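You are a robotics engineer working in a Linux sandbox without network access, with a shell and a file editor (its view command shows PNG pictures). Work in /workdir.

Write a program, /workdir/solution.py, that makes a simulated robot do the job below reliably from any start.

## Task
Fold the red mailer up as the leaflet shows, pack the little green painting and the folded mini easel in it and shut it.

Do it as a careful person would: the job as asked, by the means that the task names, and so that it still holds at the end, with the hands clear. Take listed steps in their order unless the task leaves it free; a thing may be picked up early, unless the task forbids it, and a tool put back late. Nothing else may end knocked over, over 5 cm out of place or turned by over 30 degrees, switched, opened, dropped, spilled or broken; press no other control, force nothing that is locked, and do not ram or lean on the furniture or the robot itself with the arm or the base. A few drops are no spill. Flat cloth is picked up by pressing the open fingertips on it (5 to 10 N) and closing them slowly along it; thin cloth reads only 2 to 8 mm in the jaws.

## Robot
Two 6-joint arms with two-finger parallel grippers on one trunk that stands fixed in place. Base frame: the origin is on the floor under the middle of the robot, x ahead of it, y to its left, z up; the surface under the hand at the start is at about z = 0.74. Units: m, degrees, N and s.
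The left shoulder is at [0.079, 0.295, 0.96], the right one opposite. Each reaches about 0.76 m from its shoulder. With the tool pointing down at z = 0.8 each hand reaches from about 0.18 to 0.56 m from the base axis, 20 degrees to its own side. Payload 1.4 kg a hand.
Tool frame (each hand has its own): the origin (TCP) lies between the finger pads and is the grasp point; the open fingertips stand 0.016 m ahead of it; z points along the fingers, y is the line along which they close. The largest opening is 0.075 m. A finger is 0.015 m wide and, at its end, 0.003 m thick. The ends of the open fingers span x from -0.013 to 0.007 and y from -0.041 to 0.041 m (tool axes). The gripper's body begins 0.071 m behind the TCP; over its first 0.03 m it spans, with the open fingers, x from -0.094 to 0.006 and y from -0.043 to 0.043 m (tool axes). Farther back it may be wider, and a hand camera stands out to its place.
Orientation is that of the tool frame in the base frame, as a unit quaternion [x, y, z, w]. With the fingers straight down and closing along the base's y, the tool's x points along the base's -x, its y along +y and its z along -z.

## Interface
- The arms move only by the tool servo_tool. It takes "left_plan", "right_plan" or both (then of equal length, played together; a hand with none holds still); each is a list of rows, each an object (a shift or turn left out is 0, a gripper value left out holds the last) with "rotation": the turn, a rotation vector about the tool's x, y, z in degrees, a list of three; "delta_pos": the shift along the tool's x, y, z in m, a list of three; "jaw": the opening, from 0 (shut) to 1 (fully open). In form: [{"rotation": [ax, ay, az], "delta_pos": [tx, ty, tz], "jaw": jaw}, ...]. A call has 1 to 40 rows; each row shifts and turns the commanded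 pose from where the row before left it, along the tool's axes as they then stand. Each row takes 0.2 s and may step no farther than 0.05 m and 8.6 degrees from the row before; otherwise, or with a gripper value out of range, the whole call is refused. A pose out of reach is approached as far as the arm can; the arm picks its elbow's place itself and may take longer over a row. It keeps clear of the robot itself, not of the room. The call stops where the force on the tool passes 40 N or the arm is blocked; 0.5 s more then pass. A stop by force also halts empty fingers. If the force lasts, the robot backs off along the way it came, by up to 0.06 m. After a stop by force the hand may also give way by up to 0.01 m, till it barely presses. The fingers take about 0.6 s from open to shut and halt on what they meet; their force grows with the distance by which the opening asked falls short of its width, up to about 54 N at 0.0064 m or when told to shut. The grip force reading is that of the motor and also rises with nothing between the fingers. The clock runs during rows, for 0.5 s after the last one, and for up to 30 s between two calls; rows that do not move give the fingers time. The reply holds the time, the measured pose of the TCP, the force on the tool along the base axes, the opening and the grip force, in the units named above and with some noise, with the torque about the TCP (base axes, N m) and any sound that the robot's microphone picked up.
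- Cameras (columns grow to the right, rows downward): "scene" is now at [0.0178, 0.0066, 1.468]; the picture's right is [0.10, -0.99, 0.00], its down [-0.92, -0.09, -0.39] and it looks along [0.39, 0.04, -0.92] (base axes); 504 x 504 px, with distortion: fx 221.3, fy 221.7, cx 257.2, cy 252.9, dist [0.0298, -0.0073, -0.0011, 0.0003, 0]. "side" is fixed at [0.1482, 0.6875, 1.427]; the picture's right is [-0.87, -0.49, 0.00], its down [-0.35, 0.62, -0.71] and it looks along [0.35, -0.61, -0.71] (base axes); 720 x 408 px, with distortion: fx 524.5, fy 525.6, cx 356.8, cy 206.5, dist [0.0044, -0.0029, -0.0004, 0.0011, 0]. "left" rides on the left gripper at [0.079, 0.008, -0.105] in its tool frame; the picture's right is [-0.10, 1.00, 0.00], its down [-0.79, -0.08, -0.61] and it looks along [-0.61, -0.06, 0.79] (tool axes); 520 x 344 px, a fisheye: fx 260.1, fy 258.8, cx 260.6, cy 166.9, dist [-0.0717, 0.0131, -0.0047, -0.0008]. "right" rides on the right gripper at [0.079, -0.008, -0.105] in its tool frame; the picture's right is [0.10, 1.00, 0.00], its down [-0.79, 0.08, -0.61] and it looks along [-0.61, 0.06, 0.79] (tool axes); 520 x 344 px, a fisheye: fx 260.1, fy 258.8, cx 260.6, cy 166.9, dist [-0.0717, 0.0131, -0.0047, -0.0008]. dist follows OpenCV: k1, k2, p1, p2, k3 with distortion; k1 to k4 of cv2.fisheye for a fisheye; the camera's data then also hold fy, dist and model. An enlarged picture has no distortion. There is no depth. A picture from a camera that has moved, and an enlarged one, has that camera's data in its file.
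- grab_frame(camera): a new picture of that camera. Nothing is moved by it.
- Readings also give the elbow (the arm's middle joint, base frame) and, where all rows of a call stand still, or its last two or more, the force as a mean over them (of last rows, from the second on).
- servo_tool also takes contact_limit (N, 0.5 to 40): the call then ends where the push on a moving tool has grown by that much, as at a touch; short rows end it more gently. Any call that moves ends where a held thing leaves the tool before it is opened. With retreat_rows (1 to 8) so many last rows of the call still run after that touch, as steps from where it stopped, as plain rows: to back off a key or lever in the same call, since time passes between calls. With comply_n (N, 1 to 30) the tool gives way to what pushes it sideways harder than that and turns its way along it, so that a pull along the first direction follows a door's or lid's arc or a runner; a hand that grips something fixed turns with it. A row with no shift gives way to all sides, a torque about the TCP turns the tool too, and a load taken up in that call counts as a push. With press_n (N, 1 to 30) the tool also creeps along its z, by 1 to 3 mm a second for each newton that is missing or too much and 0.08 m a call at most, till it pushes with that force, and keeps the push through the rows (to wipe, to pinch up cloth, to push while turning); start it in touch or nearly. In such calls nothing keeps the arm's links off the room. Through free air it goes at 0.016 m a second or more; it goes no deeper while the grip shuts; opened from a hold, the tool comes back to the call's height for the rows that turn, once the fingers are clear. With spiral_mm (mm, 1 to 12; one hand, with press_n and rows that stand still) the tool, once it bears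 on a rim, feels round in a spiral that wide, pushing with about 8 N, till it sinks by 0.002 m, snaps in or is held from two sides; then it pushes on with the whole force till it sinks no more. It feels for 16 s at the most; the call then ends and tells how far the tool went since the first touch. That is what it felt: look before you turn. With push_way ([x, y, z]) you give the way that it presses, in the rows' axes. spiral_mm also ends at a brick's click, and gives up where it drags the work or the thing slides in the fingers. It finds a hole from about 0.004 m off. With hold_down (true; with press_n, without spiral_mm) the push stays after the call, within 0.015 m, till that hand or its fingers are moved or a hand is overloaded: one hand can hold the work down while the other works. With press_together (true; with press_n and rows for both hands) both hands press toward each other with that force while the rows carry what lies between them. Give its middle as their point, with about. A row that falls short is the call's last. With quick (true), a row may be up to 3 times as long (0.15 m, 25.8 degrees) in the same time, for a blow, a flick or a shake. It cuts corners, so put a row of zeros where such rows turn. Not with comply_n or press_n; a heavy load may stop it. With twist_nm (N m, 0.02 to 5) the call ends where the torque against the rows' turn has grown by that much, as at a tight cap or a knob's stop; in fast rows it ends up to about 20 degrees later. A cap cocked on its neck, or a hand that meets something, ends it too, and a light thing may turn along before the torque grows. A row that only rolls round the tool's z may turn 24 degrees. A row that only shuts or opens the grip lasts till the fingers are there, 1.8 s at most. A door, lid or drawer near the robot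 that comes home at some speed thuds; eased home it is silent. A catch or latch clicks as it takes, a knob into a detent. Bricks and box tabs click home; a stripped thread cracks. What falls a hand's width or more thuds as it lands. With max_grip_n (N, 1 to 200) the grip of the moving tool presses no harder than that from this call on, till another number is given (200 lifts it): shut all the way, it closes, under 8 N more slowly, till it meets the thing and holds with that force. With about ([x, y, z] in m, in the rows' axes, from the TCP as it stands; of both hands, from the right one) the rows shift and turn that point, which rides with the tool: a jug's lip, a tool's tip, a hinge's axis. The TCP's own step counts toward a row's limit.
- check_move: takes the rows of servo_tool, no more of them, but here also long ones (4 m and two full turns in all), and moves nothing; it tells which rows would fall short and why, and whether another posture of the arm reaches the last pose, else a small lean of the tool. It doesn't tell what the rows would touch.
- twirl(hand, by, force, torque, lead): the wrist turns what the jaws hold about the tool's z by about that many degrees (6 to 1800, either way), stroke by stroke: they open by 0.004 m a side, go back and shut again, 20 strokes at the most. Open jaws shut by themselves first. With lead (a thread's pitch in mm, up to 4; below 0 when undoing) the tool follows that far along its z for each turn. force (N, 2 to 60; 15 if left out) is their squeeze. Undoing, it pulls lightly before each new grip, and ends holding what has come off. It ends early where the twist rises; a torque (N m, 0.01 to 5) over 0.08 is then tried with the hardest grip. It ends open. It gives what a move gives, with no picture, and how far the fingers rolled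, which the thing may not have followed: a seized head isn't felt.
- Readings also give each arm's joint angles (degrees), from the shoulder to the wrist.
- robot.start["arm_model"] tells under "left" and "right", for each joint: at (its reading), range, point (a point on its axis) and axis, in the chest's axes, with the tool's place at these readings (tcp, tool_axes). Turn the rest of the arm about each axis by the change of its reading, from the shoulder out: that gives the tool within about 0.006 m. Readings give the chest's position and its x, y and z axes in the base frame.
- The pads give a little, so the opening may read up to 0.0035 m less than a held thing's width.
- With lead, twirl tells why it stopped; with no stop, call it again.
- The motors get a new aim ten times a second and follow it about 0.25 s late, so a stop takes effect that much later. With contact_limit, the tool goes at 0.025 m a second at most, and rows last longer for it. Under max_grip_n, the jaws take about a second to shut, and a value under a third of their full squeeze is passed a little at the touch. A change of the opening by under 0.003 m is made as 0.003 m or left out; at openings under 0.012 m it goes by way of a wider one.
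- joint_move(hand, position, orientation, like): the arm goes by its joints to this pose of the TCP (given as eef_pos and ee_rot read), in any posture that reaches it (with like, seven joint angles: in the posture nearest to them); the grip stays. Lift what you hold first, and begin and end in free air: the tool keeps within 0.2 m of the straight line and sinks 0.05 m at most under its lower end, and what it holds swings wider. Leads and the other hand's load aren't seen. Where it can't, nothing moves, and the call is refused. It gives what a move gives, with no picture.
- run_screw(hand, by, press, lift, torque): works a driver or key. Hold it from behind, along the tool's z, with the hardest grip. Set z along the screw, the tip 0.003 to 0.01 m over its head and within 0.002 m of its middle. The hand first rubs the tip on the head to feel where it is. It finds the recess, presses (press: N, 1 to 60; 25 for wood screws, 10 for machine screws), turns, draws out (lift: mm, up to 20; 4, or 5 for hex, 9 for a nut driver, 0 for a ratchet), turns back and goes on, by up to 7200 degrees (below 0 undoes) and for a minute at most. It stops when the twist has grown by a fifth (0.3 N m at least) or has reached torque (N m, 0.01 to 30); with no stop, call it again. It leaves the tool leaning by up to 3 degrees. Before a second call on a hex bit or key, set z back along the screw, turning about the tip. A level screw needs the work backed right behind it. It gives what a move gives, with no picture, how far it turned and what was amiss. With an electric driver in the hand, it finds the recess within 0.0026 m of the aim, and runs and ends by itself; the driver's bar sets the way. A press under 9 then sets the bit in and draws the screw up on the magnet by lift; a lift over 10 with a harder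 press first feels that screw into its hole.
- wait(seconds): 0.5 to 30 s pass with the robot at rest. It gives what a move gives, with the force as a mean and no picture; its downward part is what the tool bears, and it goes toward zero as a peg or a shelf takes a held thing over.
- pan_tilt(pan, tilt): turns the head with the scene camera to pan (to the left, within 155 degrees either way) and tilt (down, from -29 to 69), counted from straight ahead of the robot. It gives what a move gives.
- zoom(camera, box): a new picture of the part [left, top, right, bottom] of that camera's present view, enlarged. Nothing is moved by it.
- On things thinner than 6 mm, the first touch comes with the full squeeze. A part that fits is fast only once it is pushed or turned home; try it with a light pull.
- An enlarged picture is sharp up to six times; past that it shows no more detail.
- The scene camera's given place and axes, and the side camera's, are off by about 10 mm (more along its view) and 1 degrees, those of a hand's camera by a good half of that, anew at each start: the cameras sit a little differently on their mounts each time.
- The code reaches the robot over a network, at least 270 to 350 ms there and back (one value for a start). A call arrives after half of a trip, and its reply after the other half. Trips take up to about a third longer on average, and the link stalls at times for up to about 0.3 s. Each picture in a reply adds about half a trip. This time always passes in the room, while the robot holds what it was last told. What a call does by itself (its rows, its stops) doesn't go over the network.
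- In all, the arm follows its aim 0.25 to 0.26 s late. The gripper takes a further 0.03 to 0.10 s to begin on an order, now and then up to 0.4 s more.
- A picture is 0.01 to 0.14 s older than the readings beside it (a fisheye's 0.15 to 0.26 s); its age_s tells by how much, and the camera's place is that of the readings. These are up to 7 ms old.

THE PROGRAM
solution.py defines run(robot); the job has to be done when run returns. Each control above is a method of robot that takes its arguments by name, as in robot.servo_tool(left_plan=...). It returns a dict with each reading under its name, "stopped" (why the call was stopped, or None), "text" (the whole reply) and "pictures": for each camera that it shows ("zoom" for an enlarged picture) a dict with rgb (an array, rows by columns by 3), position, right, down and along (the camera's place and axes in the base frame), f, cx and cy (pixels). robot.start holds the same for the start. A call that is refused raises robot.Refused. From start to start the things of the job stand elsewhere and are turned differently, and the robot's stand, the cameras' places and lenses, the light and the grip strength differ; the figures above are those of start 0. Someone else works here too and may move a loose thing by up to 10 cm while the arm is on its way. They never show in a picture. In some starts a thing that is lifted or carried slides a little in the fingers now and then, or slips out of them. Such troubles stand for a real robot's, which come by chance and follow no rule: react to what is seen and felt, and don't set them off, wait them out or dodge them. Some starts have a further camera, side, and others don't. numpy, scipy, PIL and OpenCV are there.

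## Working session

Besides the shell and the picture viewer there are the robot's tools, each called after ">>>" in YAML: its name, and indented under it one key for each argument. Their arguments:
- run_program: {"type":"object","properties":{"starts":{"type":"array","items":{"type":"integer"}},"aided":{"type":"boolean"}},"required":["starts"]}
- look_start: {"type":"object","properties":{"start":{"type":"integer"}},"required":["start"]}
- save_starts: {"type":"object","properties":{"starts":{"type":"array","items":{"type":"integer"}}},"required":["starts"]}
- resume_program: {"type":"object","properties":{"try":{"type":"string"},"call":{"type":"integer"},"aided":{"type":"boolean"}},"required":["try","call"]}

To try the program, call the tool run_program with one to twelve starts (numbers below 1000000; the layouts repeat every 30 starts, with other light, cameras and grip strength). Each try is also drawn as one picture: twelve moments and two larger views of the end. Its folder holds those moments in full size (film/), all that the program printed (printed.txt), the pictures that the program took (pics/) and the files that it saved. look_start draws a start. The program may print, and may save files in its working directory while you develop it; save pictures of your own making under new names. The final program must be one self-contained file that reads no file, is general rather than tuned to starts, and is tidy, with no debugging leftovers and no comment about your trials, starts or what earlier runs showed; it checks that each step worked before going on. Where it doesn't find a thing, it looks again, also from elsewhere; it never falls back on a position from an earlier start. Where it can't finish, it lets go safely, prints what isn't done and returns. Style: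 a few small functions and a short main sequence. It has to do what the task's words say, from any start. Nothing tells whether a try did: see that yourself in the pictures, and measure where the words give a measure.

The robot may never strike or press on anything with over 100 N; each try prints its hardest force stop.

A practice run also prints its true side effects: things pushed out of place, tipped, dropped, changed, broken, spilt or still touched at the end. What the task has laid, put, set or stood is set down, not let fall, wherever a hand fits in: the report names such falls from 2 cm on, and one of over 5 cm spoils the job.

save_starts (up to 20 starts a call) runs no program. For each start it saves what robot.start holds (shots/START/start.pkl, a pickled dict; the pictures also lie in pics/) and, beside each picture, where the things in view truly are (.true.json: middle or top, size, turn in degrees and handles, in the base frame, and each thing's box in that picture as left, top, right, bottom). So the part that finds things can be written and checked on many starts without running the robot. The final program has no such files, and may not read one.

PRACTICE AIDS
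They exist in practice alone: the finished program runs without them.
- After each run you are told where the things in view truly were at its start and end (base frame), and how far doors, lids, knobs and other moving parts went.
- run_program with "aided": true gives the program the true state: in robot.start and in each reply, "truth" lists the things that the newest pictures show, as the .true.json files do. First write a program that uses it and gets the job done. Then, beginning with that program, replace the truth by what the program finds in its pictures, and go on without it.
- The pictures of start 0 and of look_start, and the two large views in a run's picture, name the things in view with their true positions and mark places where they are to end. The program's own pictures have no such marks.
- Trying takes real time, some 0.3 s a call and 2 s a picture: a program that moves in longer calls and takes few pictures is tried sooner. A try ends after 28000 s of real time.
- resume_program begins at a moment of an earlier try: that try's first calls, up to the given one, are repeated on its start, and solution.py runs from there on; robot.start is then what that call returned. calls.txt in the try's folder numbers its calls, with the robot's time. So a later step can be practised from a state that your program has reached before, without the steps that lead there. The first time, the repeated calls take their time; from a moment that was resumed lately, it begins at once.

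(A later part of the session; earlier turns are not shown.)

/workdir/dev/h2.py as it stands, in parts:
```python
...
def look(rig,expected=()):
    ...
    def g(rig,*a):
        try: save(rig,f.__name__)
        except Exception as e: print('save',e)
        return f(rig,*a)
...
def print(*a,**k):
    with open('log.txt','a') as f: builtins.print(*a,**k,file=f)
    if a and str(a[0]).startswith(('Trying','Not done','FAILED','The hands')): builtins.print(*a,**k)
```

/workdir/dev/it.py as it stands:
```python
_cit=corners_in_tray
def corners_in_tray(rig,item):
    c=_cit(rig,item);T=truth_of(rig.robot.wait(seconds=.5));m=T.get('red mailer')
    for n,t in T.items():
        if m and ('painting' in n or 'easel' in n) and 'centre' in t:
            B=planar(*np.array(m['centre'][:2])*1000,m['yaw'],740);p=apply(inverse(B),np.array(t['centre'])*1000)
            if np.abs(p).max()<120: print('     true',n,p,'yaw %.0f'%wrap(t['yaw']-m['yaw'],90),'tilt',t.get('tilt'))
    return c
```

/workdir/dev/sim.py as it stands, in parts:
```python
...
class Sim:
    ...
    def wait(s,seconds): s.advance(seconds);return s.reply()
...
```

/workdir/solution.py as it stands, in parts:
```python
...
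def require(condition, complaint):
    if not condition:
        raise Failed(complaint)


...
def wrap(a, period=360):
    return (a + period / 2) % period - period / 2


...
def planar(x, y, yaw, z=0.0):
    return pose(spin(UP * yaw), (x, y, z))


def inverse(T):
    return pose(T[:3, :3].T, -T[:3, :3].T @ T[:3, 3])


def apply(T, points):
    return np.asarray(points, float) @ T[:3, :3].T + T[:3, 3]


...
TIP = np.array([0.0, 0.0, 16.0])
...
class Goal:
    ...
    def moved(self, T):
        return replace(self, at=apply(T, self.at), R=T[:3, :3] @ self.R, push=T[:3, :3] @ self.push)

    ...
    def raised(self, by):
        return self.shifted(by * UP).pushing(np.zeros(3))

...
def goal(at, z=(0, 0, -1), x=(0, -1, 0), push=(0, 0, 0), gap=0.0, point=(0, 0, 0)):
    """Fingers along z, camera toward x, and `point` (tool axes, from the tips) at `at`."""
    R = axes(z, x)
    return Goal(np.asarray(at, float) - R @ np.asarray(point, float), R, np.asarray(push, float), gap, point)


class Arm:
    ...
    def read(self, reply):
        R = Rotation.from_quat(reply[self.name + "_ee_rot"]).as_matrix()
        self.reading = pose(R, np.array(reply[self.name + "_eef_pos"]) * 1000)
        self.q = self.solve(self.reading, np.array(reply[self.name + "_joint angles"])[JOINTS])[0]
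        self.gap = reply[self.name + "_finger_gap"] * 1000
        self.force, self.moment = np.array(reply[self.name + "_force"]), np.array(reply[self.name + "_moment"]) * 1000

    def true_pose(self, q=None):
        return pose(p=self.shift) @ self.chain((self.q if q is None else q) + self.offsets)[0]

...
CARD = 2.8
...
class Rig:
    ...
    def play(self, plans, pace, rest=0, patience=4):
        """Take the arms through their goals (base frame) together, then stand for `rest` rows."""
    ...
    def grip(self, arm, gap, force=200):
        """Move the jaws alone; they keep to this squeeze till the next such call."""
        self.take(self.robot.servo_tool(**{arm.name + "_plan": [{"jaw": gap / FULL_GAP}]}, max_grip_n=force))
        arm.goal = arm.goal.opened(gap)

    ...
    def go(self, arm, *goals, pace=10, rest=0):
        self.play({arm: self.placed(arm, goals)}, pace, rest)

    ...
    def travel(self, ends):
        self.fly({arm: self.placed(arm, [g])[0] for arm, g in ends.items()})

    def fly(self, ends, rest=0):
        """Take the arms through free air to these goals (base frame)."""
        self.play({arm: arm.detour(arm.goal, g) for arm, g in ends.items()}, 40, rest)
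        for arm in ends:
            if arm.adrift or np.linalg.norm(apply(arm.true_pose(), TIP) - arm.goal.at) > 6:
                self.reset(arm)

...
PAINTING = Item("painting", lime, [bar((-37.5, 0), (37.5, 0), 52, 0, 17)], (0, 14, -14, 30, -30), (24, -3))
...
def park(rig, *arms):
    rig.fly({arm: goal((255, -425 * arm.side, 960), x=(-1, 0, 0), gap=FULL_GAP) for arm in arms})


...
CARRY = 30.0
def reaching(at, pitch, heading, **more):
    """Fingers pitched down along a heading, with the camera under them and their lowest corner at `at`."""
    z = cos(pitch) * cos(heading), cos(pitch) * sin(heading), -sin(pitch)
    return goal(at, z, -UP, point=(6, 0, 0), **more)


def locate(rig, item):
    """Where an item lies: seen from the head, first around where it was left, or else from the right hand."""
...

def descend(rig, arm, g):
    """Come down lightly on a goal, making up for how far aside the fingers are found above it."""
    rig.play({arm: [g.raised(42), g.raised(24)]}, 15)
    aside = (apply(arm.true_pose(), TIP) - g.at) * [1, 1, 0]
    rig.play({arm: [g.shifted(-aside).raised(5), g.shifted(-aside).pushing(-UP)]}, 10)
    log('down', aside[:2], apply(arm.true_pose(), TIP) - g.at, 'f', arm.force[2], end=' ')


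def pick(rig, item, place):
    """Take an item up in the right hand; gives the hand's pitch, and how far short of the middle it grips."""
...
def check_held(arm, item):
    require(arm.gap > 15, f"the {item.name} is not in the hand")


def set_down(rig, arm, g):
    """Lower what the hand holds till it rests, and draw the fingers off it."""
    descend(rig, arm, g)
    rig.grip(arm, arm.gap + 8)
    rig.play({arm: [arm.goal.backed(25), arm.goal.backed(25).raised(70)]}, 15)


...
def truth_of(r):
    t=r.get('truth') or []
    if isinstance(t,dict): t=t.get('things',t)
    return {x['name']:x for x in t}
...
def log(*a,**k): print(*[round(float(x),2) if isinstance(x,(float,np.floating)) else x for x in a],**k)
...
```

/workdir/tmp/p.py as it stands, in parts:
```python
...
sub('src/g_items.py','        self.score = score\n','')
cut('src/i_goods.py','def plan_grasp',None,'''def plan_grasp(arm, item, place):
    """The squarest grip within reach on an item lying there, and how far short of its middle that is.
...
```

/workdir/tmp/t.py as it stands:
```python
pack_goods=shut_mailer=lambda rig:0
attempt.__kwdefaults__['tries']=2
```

```bash
cd /workdir; tail -32 runs/104_start79/log.txt | cut -c1-260; ls runs/104_start79 runs/104_start79/pics | tail -40; cat src/g_items.py
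```

```text
   rolled front=87 | R[2 0 -2] f[-1 0 6] g8.6 L[-5 0 0] f[-4 0 -1] g8.5
   >> heard: click, click
   stroke front=88 back=88 lt=82 li=99 | R[2 0 -2] f[0 -1 6] g8.6 L[-4 -2 -6] f[-2 0 8] g9.5
#24 slide_tray 6 5 y-0    | g 9 3 f 10 27
#25 fold_second_side -0 -0 y-0    lt:94/81 | g 20 3 f 3 3
down [-2.   2.6] [-0.4 -0.6 -1.4] f 10.9 painting gap 51.7 short -2.66
#26 pack 0 -0 y-0    lt:99/81 rt:96/84 | g 52 3 f 13 2
down [-2.3 -4.2] [0.7 1.8 0.1] f 6.8 #27 corners_in_tray -2 1 y-0    lt:101/81 rt:96/84 | g 75 3 f 8 1
corners [ -3.8 -31.1] [51.3 46.1]
     true little green painting [25.   1.4 11. ] yaw 0 tilt 0
#28 corners_in_tray 0 0 y0    lt:103/81 rt:97/84 | g 75 3 f 3 1
corners [  5.2 -33.5] [59.2 42.9]
     true little green painting [32.9  3.6 11. ] yaw 4 tilt 0
down [-3.5 -1. ] [ 1.1 -0.1 -0.8] f 0.1 easel gap 47.3 short 21.38
#29 pack -0 -0 y0    lt:105/81 rt:97/84 | g 47 3 f 2 2
   >> right hand out of reach, approached as far as the arm can: row 10 (row 10: the arm would meet the other arm; short by 0.004 m and 0.0 degrees)
   >> right hand out of reach, approached as far as the arm can: row 1 (row 1: the arm would meet the other arm; short by 0.012 m and 1.0 degrees)
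   >> right hand out of reach, approached as far as the arm can: row 1 (row 1: the arm would meet the other arm; short by 0.008 m and 1.0 degrees)
down [-14.1  -3.4] [-14.1  -3.3  75.1] f -0.4    >> right hand out of reach, approached as far as the arm can: row 15 (row 15: joint 4 at its end (1 is at the shoulder); short by 0.02 m and 1.0 degrees)
Trying again: a hand cannot get where it should.
#30 attempt 0 0 y0    lt:107/81 rt:98/84 | g 75 75 f 4 3
down [-2.4 -0.1] [-3.4 -3.1 11.1] f 30.7 easel gap 17.8 short 25.1
Trying again: the easel is not in the hand.
#31 attempt -0 0 y0    lt:107/81 rt:99/84 | g 75 75 f 32 2
down [-0.2 -3.2] [-0.5 -4.1 12.8] f 30.6 easel gap 22.7 short 22.81
Trying again: the easel is not in the hand.
#32 attempt -0 0 y0    lt:109/81 rt:101/84 | g 75 75 f 33 1
down [-0.3 -2.4] [-1.7 -4.3 12. ] f 30.0 easel gap 19.4 short 23.36
Trying again: the easel is not in the hand.
#33 attempt -0 0 y-0  lt=114  lt:114/81 rt:102/84 | g 75 75 f 32 1
down [-2.6 -2.4] [-3.8 -4.  10.7] f 32.3 easel gap 20.7 short 25.5
Not done: packing the painting and the easel, shutting the lid, because the easel is not in the hand.
478_zoom.json
478_zoom.png
479_zoom.json
479_zoom.png
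485_zoom.json
485_zoom.png
486_zoom.json
486_zoom.png
489_zoom.json
489_zoom.png
491_right.json
491_right.png
497_zoom.json
497_zoom.png
508_zoom.json
508_zoom.png
510_zoom.json
510_zoom.png
513_right.json
513_right.png
522_zoom.json
522_zoom.png
524_zoom.json
524_zoom.png
526_right.json
526_right.png
528_right.json
528_right.png
538_zoom.json
538_zoom.png
540_zoom.json
540_zoom.png
542_right.json
542_right.png
551_zoom.json
551_zoom.png
553_zoom.json
553_zoom.png
555_right.json
555_right.png


# ---------------------------------------------------------------- seeing the table and the goods

def tint(rgb):
    """Logarithms of red over green and of green over blue: a colour cast only shifts them."""
    return -np.diff(np.log(rgb + 8))


def table_tint(view, box):
    """The tint of the green table around the flat blank."""
    rgb = view.plan(level_grid(apply(box, BLANK_MIDDLE), 230, 4))
    tints = tint(rgb[(redness(rgb) < 0.15) & (rgb[..., 1] > 80)])
    return np.median(tints[tints @ [1, -1] <= np.percentile(tints @ [1, -1], 60)], 0)


def lime(red, yellow):
    return ramp(yellow, 0.08, 0.35) * ramp(red, 0.36, 0.26)


def wood(red, yellow):
    return ramp(yellow, 0.02, 0.14) * ramp(red, 0.15, 0.3) * ramp(red, 0.85, 0.65) * ramp(yellow - red, 0.35, 0.15)


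def bar(a, b, width, bottom, top):
    """The corners of a level bar from a to b."""
    side = unit(np.subtract(b, a))[::-1] * [width / 2, -width / 2]
    return np.array([(*(end + s * side), z) for end in (a, b) for s in (1, -1) for z in (bottom, top)])


@dataclass
class Item:
    """A thing to pack. Its length lies along its own x; it is gripped across, at the first x of `holds` in reach."""
    name: str
    colour: callable
    bars: list
    holds: tuple
    berth: tuple

    def find(self, view, table, centre, half):
        """Its pose on the table within a square, or None."""
        def shadows(yaw):
            return [view.shadow(apply(planar(*centre[:2], yaw, TABLE), b)) - centre[:2] for b in self.bars]

        for half in (half, 110):
            grid = level_grid(centre, half, max(1, half / 150))
            rgb = view.plan(grid)
            evidence = self.colour(*np.moveaxis(tint(rgb) - table, -1, 0)) * ramp(rgb[..., 1], 40, 70)
            score, centre, yaw = best_match(evidence.astype(np.float32), grid, shadows, range(0, 360, 4), rim=7)
        return planar(*centre[:2], yaw, TABLE) if score > 0.33 else None


PAINTING = Item("painting", lime, [bar((-37.5, 0), (37.5, 0), 52, 0, 17)], (0, 14, -14, 30, -30), (24, -3))
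EASEL = Item("easel", wood, [bar((-45, 17.5), (45, 8), 7, 0, 9), bar((-45, -17.5), (45, -8), 7, 0, 9),
                             bar((-42, 0), (42, 0), 7, 0, 9), bar((-23, -24), (-23, 24), 7, 9, 18),
                             bar((23, -14), (23, 14), 7, 9, 15)], (-23, 23, -34, 34), (-30, 3))
```

```bash
cd /workdir; python3 dev/mont.py 2 520 runs/104_start79/pics/513_right.png runs/104_start79/pics/555_right.png; cat src/h_survey.py; grep -n "" runs/104_start79/calls.txt | sed -n 492,508p | cut -c1-220
```

```text
# ---------------------------------------------------------------- taking stock

FINGER_ENDS = np.array([[5.2, -38.5, 15.5], [5.2, 38.5, 15.5]])
VIEWPOINTS = [goal(at, z, x, gap=FULL_GAP) for at, z, x in (
    ((150, 40, 140), (-1.6, 0, -1), (1, 0, 0)), ((0, -30, 125), (-0.3, 0.3, -1), (1, 0.6, 0)),
    ((20, 0, 125), (0, 0.1, -1), (1, -0.3, 0)), ((40, 70, 120), (0, 0.2, -1), (0.5, -1, 0)),
    ((0, 80, 120), (-0.5, 0.3, -1), (0, -1, 0)), ((20, 0, 120), (0, 0.75, -1), (0, -1, 0)),
    ((70, 0, 125), (0, 0, -1), (0, -1, 0)), ((60, 40, 120), (-0.5, 0, -1), (-1, -1, 0)))]
WORK_PLACE = planar(395, 10, -91, TABLE)


def park(rig, *arms):
    rig.fly({arm: goal((255, -425 * arm.side, 960), x=(-1, 0, 0), gap=FULL_GAP) for arm in arms})


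def find_blank(rig):
    """Find the flat blank, and learn from it how the head's camera is off."""
    park(rig, *rig.arms)
    for pan, tilt in ((-5, 62), (25, 55), (-30, 55)):
        rig.robot.pan_tilt(pan=pan, tilt=tilt)
        rig.head = rig.picture("scene")
        box, score = search_mailer(View(rig.head), WORK_PLACE[:3, 3], rig.angles, range(0, 360, 4))
        if score > 0.5:
            view = rig.overhead(apply(box, BLANK_MIDDLE), 260)
            rig.box, given = fit_mailer(view, box, rig.angles, (16, 8), {})[0], view.pose
            fit_camera(view, rig.box, rig.angles)
            rig.correction, rig.tints["scene"] = view.pose @ inverse(given), table_tint(view, rig.box)
            return
    raise Failed("the mailer is nowhere to be seen")


def find_finger_ends(views, mount):
    """Pixels of the open fingers' ends: the tips of what is dark in all of a hand's views."""
    light = np.median([view.rgb.max(2) for view in views], 0)
    for end in FINGER_ENDS:
        at, behind = views[0].pixels([end, end - (4, 0, 20)], mount)
        grid = np.moveaxis(np.mgrid[-40:40:0.25, -40:40:0.25], 0, -1) + at
        patch = cv2.remap(light, grid.astype(np.float32), None, cv2.INTER_LINEAR)
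        _, labels, stats, _ = cv2.connectedComponentsWithStats(np.uint8(patch < np.percentile(patch, [2, 60]).mean()))
        dark = grid[labels == 1 + stats[1:, cv2.CC_STAT_AREA].argmax()]
        ahead = dark @ unit(at - behind)
        yield dark[ahead > ahead.max() - 1.5].mean(0)


def calibrate(rig, arm):
    """Learn the errors of an arm's readings and of its camera's mount from views of the blank."""
    shoulder, usual, middle = arm.points[0], apply(WORK_PLACE, BLANK_MIDDLE), apply(rig.box, BLANK_MIDDLE)
    frame = pose(p=shoulder) @ planar(0, 0, arm.bearing(middle) - arm.bearing(usual)) @ pose(p=-shoulder) @ WORK_PLACE
    views, shots = [], []
    for g in VIEWPOINTS:
        rig.fly({arm: mirrored(g, arm.side).moved(frame)}, rest=2)
        views.append(rig.hand_view(arm))
        fit_camera(views[-1], rig.box, rig.angles)
        found, sought = support(views[-1], rig.box, rig.angles, 1)
        if found > max(80, 0.45 * sought):
            shots.append((arm.q, views[-1]))
    park(rig, arm)
    require(len(shots) >= 3, f"the {arm.name} hand's camera does not make out the mailer")
    ends = np.array(list(find_finger_ends(views, arm.given_mount)))

    def residuals(x):
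        arm.mount, arm.offsets, arm.shift = arm.given_mount @ nudge(x[:6]), x[6:12], x[12:]
        misses = [inverse(arm.true_pose(q)) @ view.pose @ inverse(arm.mount) for q, view in shots]
        return np.concatenate([np.r_[apply(miss, TIP) - TIP, 4 * unspin(miss[:3, :3])] for miss in misses] + [
            (views[0].pixels(FINGER_ENDS, arm.mount) - ends).ravel(), x / [7, 7, 12, 1, 1, 1, 1, 1, 1, 3, 3, 3, 15, 15, 4]])

    residuals(least_squares(residuals, np.zeros(15)).x)
    rig.tints[arm.name] = np.median([table_tint(view, rig.box) for _, view in shots], 0)


def calibrate_arms(rig):
    """Calibrate both arms, and put the error that they share down to the head's camera."""
    look(rig)
    before = apply(rig.box, RIM_AT)
    for arm in rig.arms:
        calibrate(rig, arm)
    look(rig)
    require(np.abs(apply(rig.box, RIM_AT) - before).max() < 4, "the mailer does not lie still")
    back = pose(p=-np.mean([arm.shift for arm in rig.arms], 0) * [1, 1, 0])
    rig.box, rig.correction = back @ rig.box, back @ rig.correction
    for arm in rig.arms:
        arm.shift = apply(back, arm.shift)
        arm.anchor()
        rig.reset(arm)


def look(rig, expected=()):
    """Find the mailer anew, and measure the creases that a step should have brought to these angles."""
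    expected = dict(expected)
    angles, near = {**rig.angles, **expected}, rig.box[:3, 3]
    view = rig.overhead(apply(rig.box, (0, 110, 0)), 265)
    fits = [measure_mailer(view, rig.box, angles, expected)]
    if fits[0][0] < 0.6:
        view = rig.overhead(apply(rig.box, BLANK_MIDDLE), 400)
        box = search_mailer(view, near, angles, yaw_of(rig.box) + np.arange(-72, 73, 4))[0]
        fits.append(measure_mailer(rig.overhead(apply(box, (0, 110, 0)), 265), box, angles, expected))
    share, box, angles = max(fits, key=lambda fit: fit[0])
    require(share > 0.2, "the mailer cannot be made out")
    rig.box, rig.angles = box, angles


def confirm(rig, expected, share=0.7):
    look(rig, expected)
    for name, angle in expected.items():
        require(rig.angles[name] > share * angle, f"the mailer's {name} panel is not folded")
492:492 1118.0 s servo_tool
493:493 1120.8 s servo_tool
494:494 1124.9 s servo_tool
495:495 1125.3 s zoom
496:496 1128.2 s servo_tool
497:497 1128.6 s zoom
498:498 1133.7 s servo_tool
499:499 1134.1 s grab_frame
500:500 1136.6 s servo_tool
501:501 1138.1 s servo_tool
502:502 1144.0 s servo_tool
503:503 1146.2 s servo_tool
504:504 1147.2 s servo_tool
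505:505 1148.5 s servo_tool
506:506 1151.4 s servo_tool
507:507 1155.7 s servo_tool
```

View /workdir/tmp/a.png

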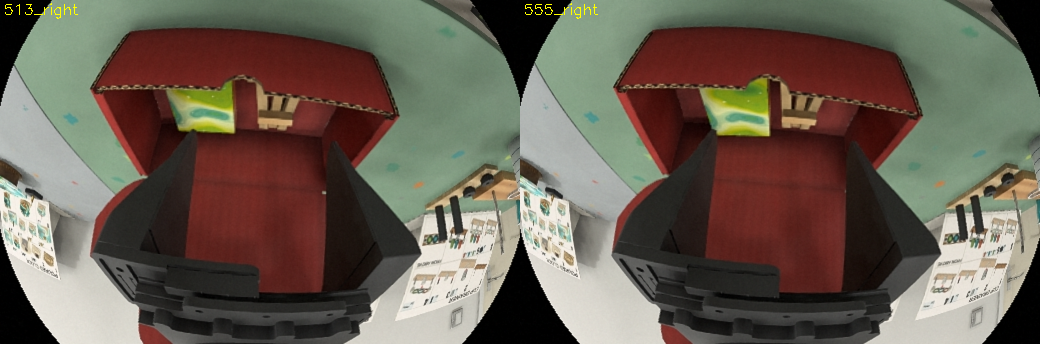

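```bash
cd /workdir; cat > dev/ed.py <<'E'
def sub(f,a,b):
    s=open(f).read();assert a in s,(f,a);open(f,'w').write(s.replace(a,b))
def cut(f,a,b,new):
    s=open(f).read();i=s.index(a);j=s.index(b,i) if b else len(s);open(f,'w').write(s[:i]+new+s[j:])
E
python3 - <<'E'
exec(open('dev/ed.py').read())
f='src/i_goods.py'
cut(f,'def corners_in_tray',None,'''def corners_in_tray(rig, item, place):
    corners = apply(inverse(rig.box) @ place, np.vstack(item.bars))[:, :2]
    log('corners', corners.min(0), corners.max(0))
    return corners


def lies_in_tray(rig, item, place):
    """Whether an item lies where neither the lid's wings nor its flap will come down on it."""
    return (np.abs(corners_in_tray(rig, item, place) - (0, 8)) < (63, 56)).all()


def nudge_painting(rig, arm):
    """Push the painting on to the right, farther than the gripping fingers had room for."""
    corners = corners_in_tray(rig, PAINTING, locate(rig, PAINTING))
    edge, v = corners[:, 0].mean() - 26, corners[:, 1].mean() - 4
    if -45 < edge < 3 and abs(v) < 25:
        path = ((edge - 12, v - 10, 80), (edge - 12, v, 7), (2, v, 7), (-8, v, 12), (-8, v - 18, 90))
        rig.travel({arm: reaching(path[0], 53, 90)})
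        rig.go(arm, *[reaching(at, 53, 90) for at in path[1:]], pace=12)


def lay_in_tray(rig, arm, item, place):
    def at(u, v, z):
        return reaching((u, min(v - short, v + 22), z), pitch, 90).moved(rig.box)

    pitch, short = pick(rig, item, place)
    if apply(inverse(rig.box), place[:3, 3])[0] > 150:    # stay low as long as can be, in case it slips
        look(rig)
        rig.fly({arm: at(160, -10, CARRY)})
        check_held(arm, item)
        rig.play({arm: [at(135, -10, 80), at(item.berth[0], -10, 77)]}, 25)
    else:
        rig.play({arm: [arm.goal.raised(80 - CARRY)]}, 15)
        rig.fly({arm: at(item.berth[0], -10, 77)})
    rig.left_at[item.name] = rig.box[:3, 3]
    check_held(arm, item)
    set_down(rig, arm, at(*item.berth, CARD))
    park(rig, arm)
    look(rig)


def pack(rig, item):
    park(rig, *rig.arms)
    place = locate(rig, item)
    if not lies_in_tray(rig, item, place):
        lay_in_tray(rig, rig.right, item, place)
    if item is PAINTING:
        nudge_painting(rig, rig.right)
    require(lies_in_tray(rig, item, locate(rig, item)), f"the {item.name} does not lie in the mailer")
''')
sub(f,'''    descend(rig, arm, g)
    rig.grip(arm, arm.gap + 8)''','''    descend(rig, arm, g)
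    require(arm.force[2] > 8 or apply(arm.true_pose(), TIP)[2] < g.at[2] + 20, "a hand cannot set down what it holds")
    rig.grip(arm, arm.gap + 8)''')
open('dev/it.py','w').write('''_cit=corners_in_tray
def corners_in_tray(rig,item,place):
    c=_cit(rig,item,place);T=truth_of(rig.robot.wait(seconds=.5));m=T.get('red mailer')
    for n,t in T.items():
        if m and item.name in n and 'centre' in t:
            B=planar(*np.array(m['centre'][:2])*1000,m['yaw'],740);p=apply(inverse(B),np.array(t['centre'])*1000)
            if np.abs(p).max()<120: print('     true',n,p,'yaw %.0f'%wrap(t['yaw']-m['yaw'],90),'tilt',t.get('tilt'))
    return c
''')
open('tmp/t.py','w').write("attempt.__kwdefaults__['tries']=3\n")
E
./mk2 dev/h2.py dev/it.py tmp/t.py; python3 -m pyflakes solution.py 2>/dev/null | grep undefined
```

```text
(no output)
```

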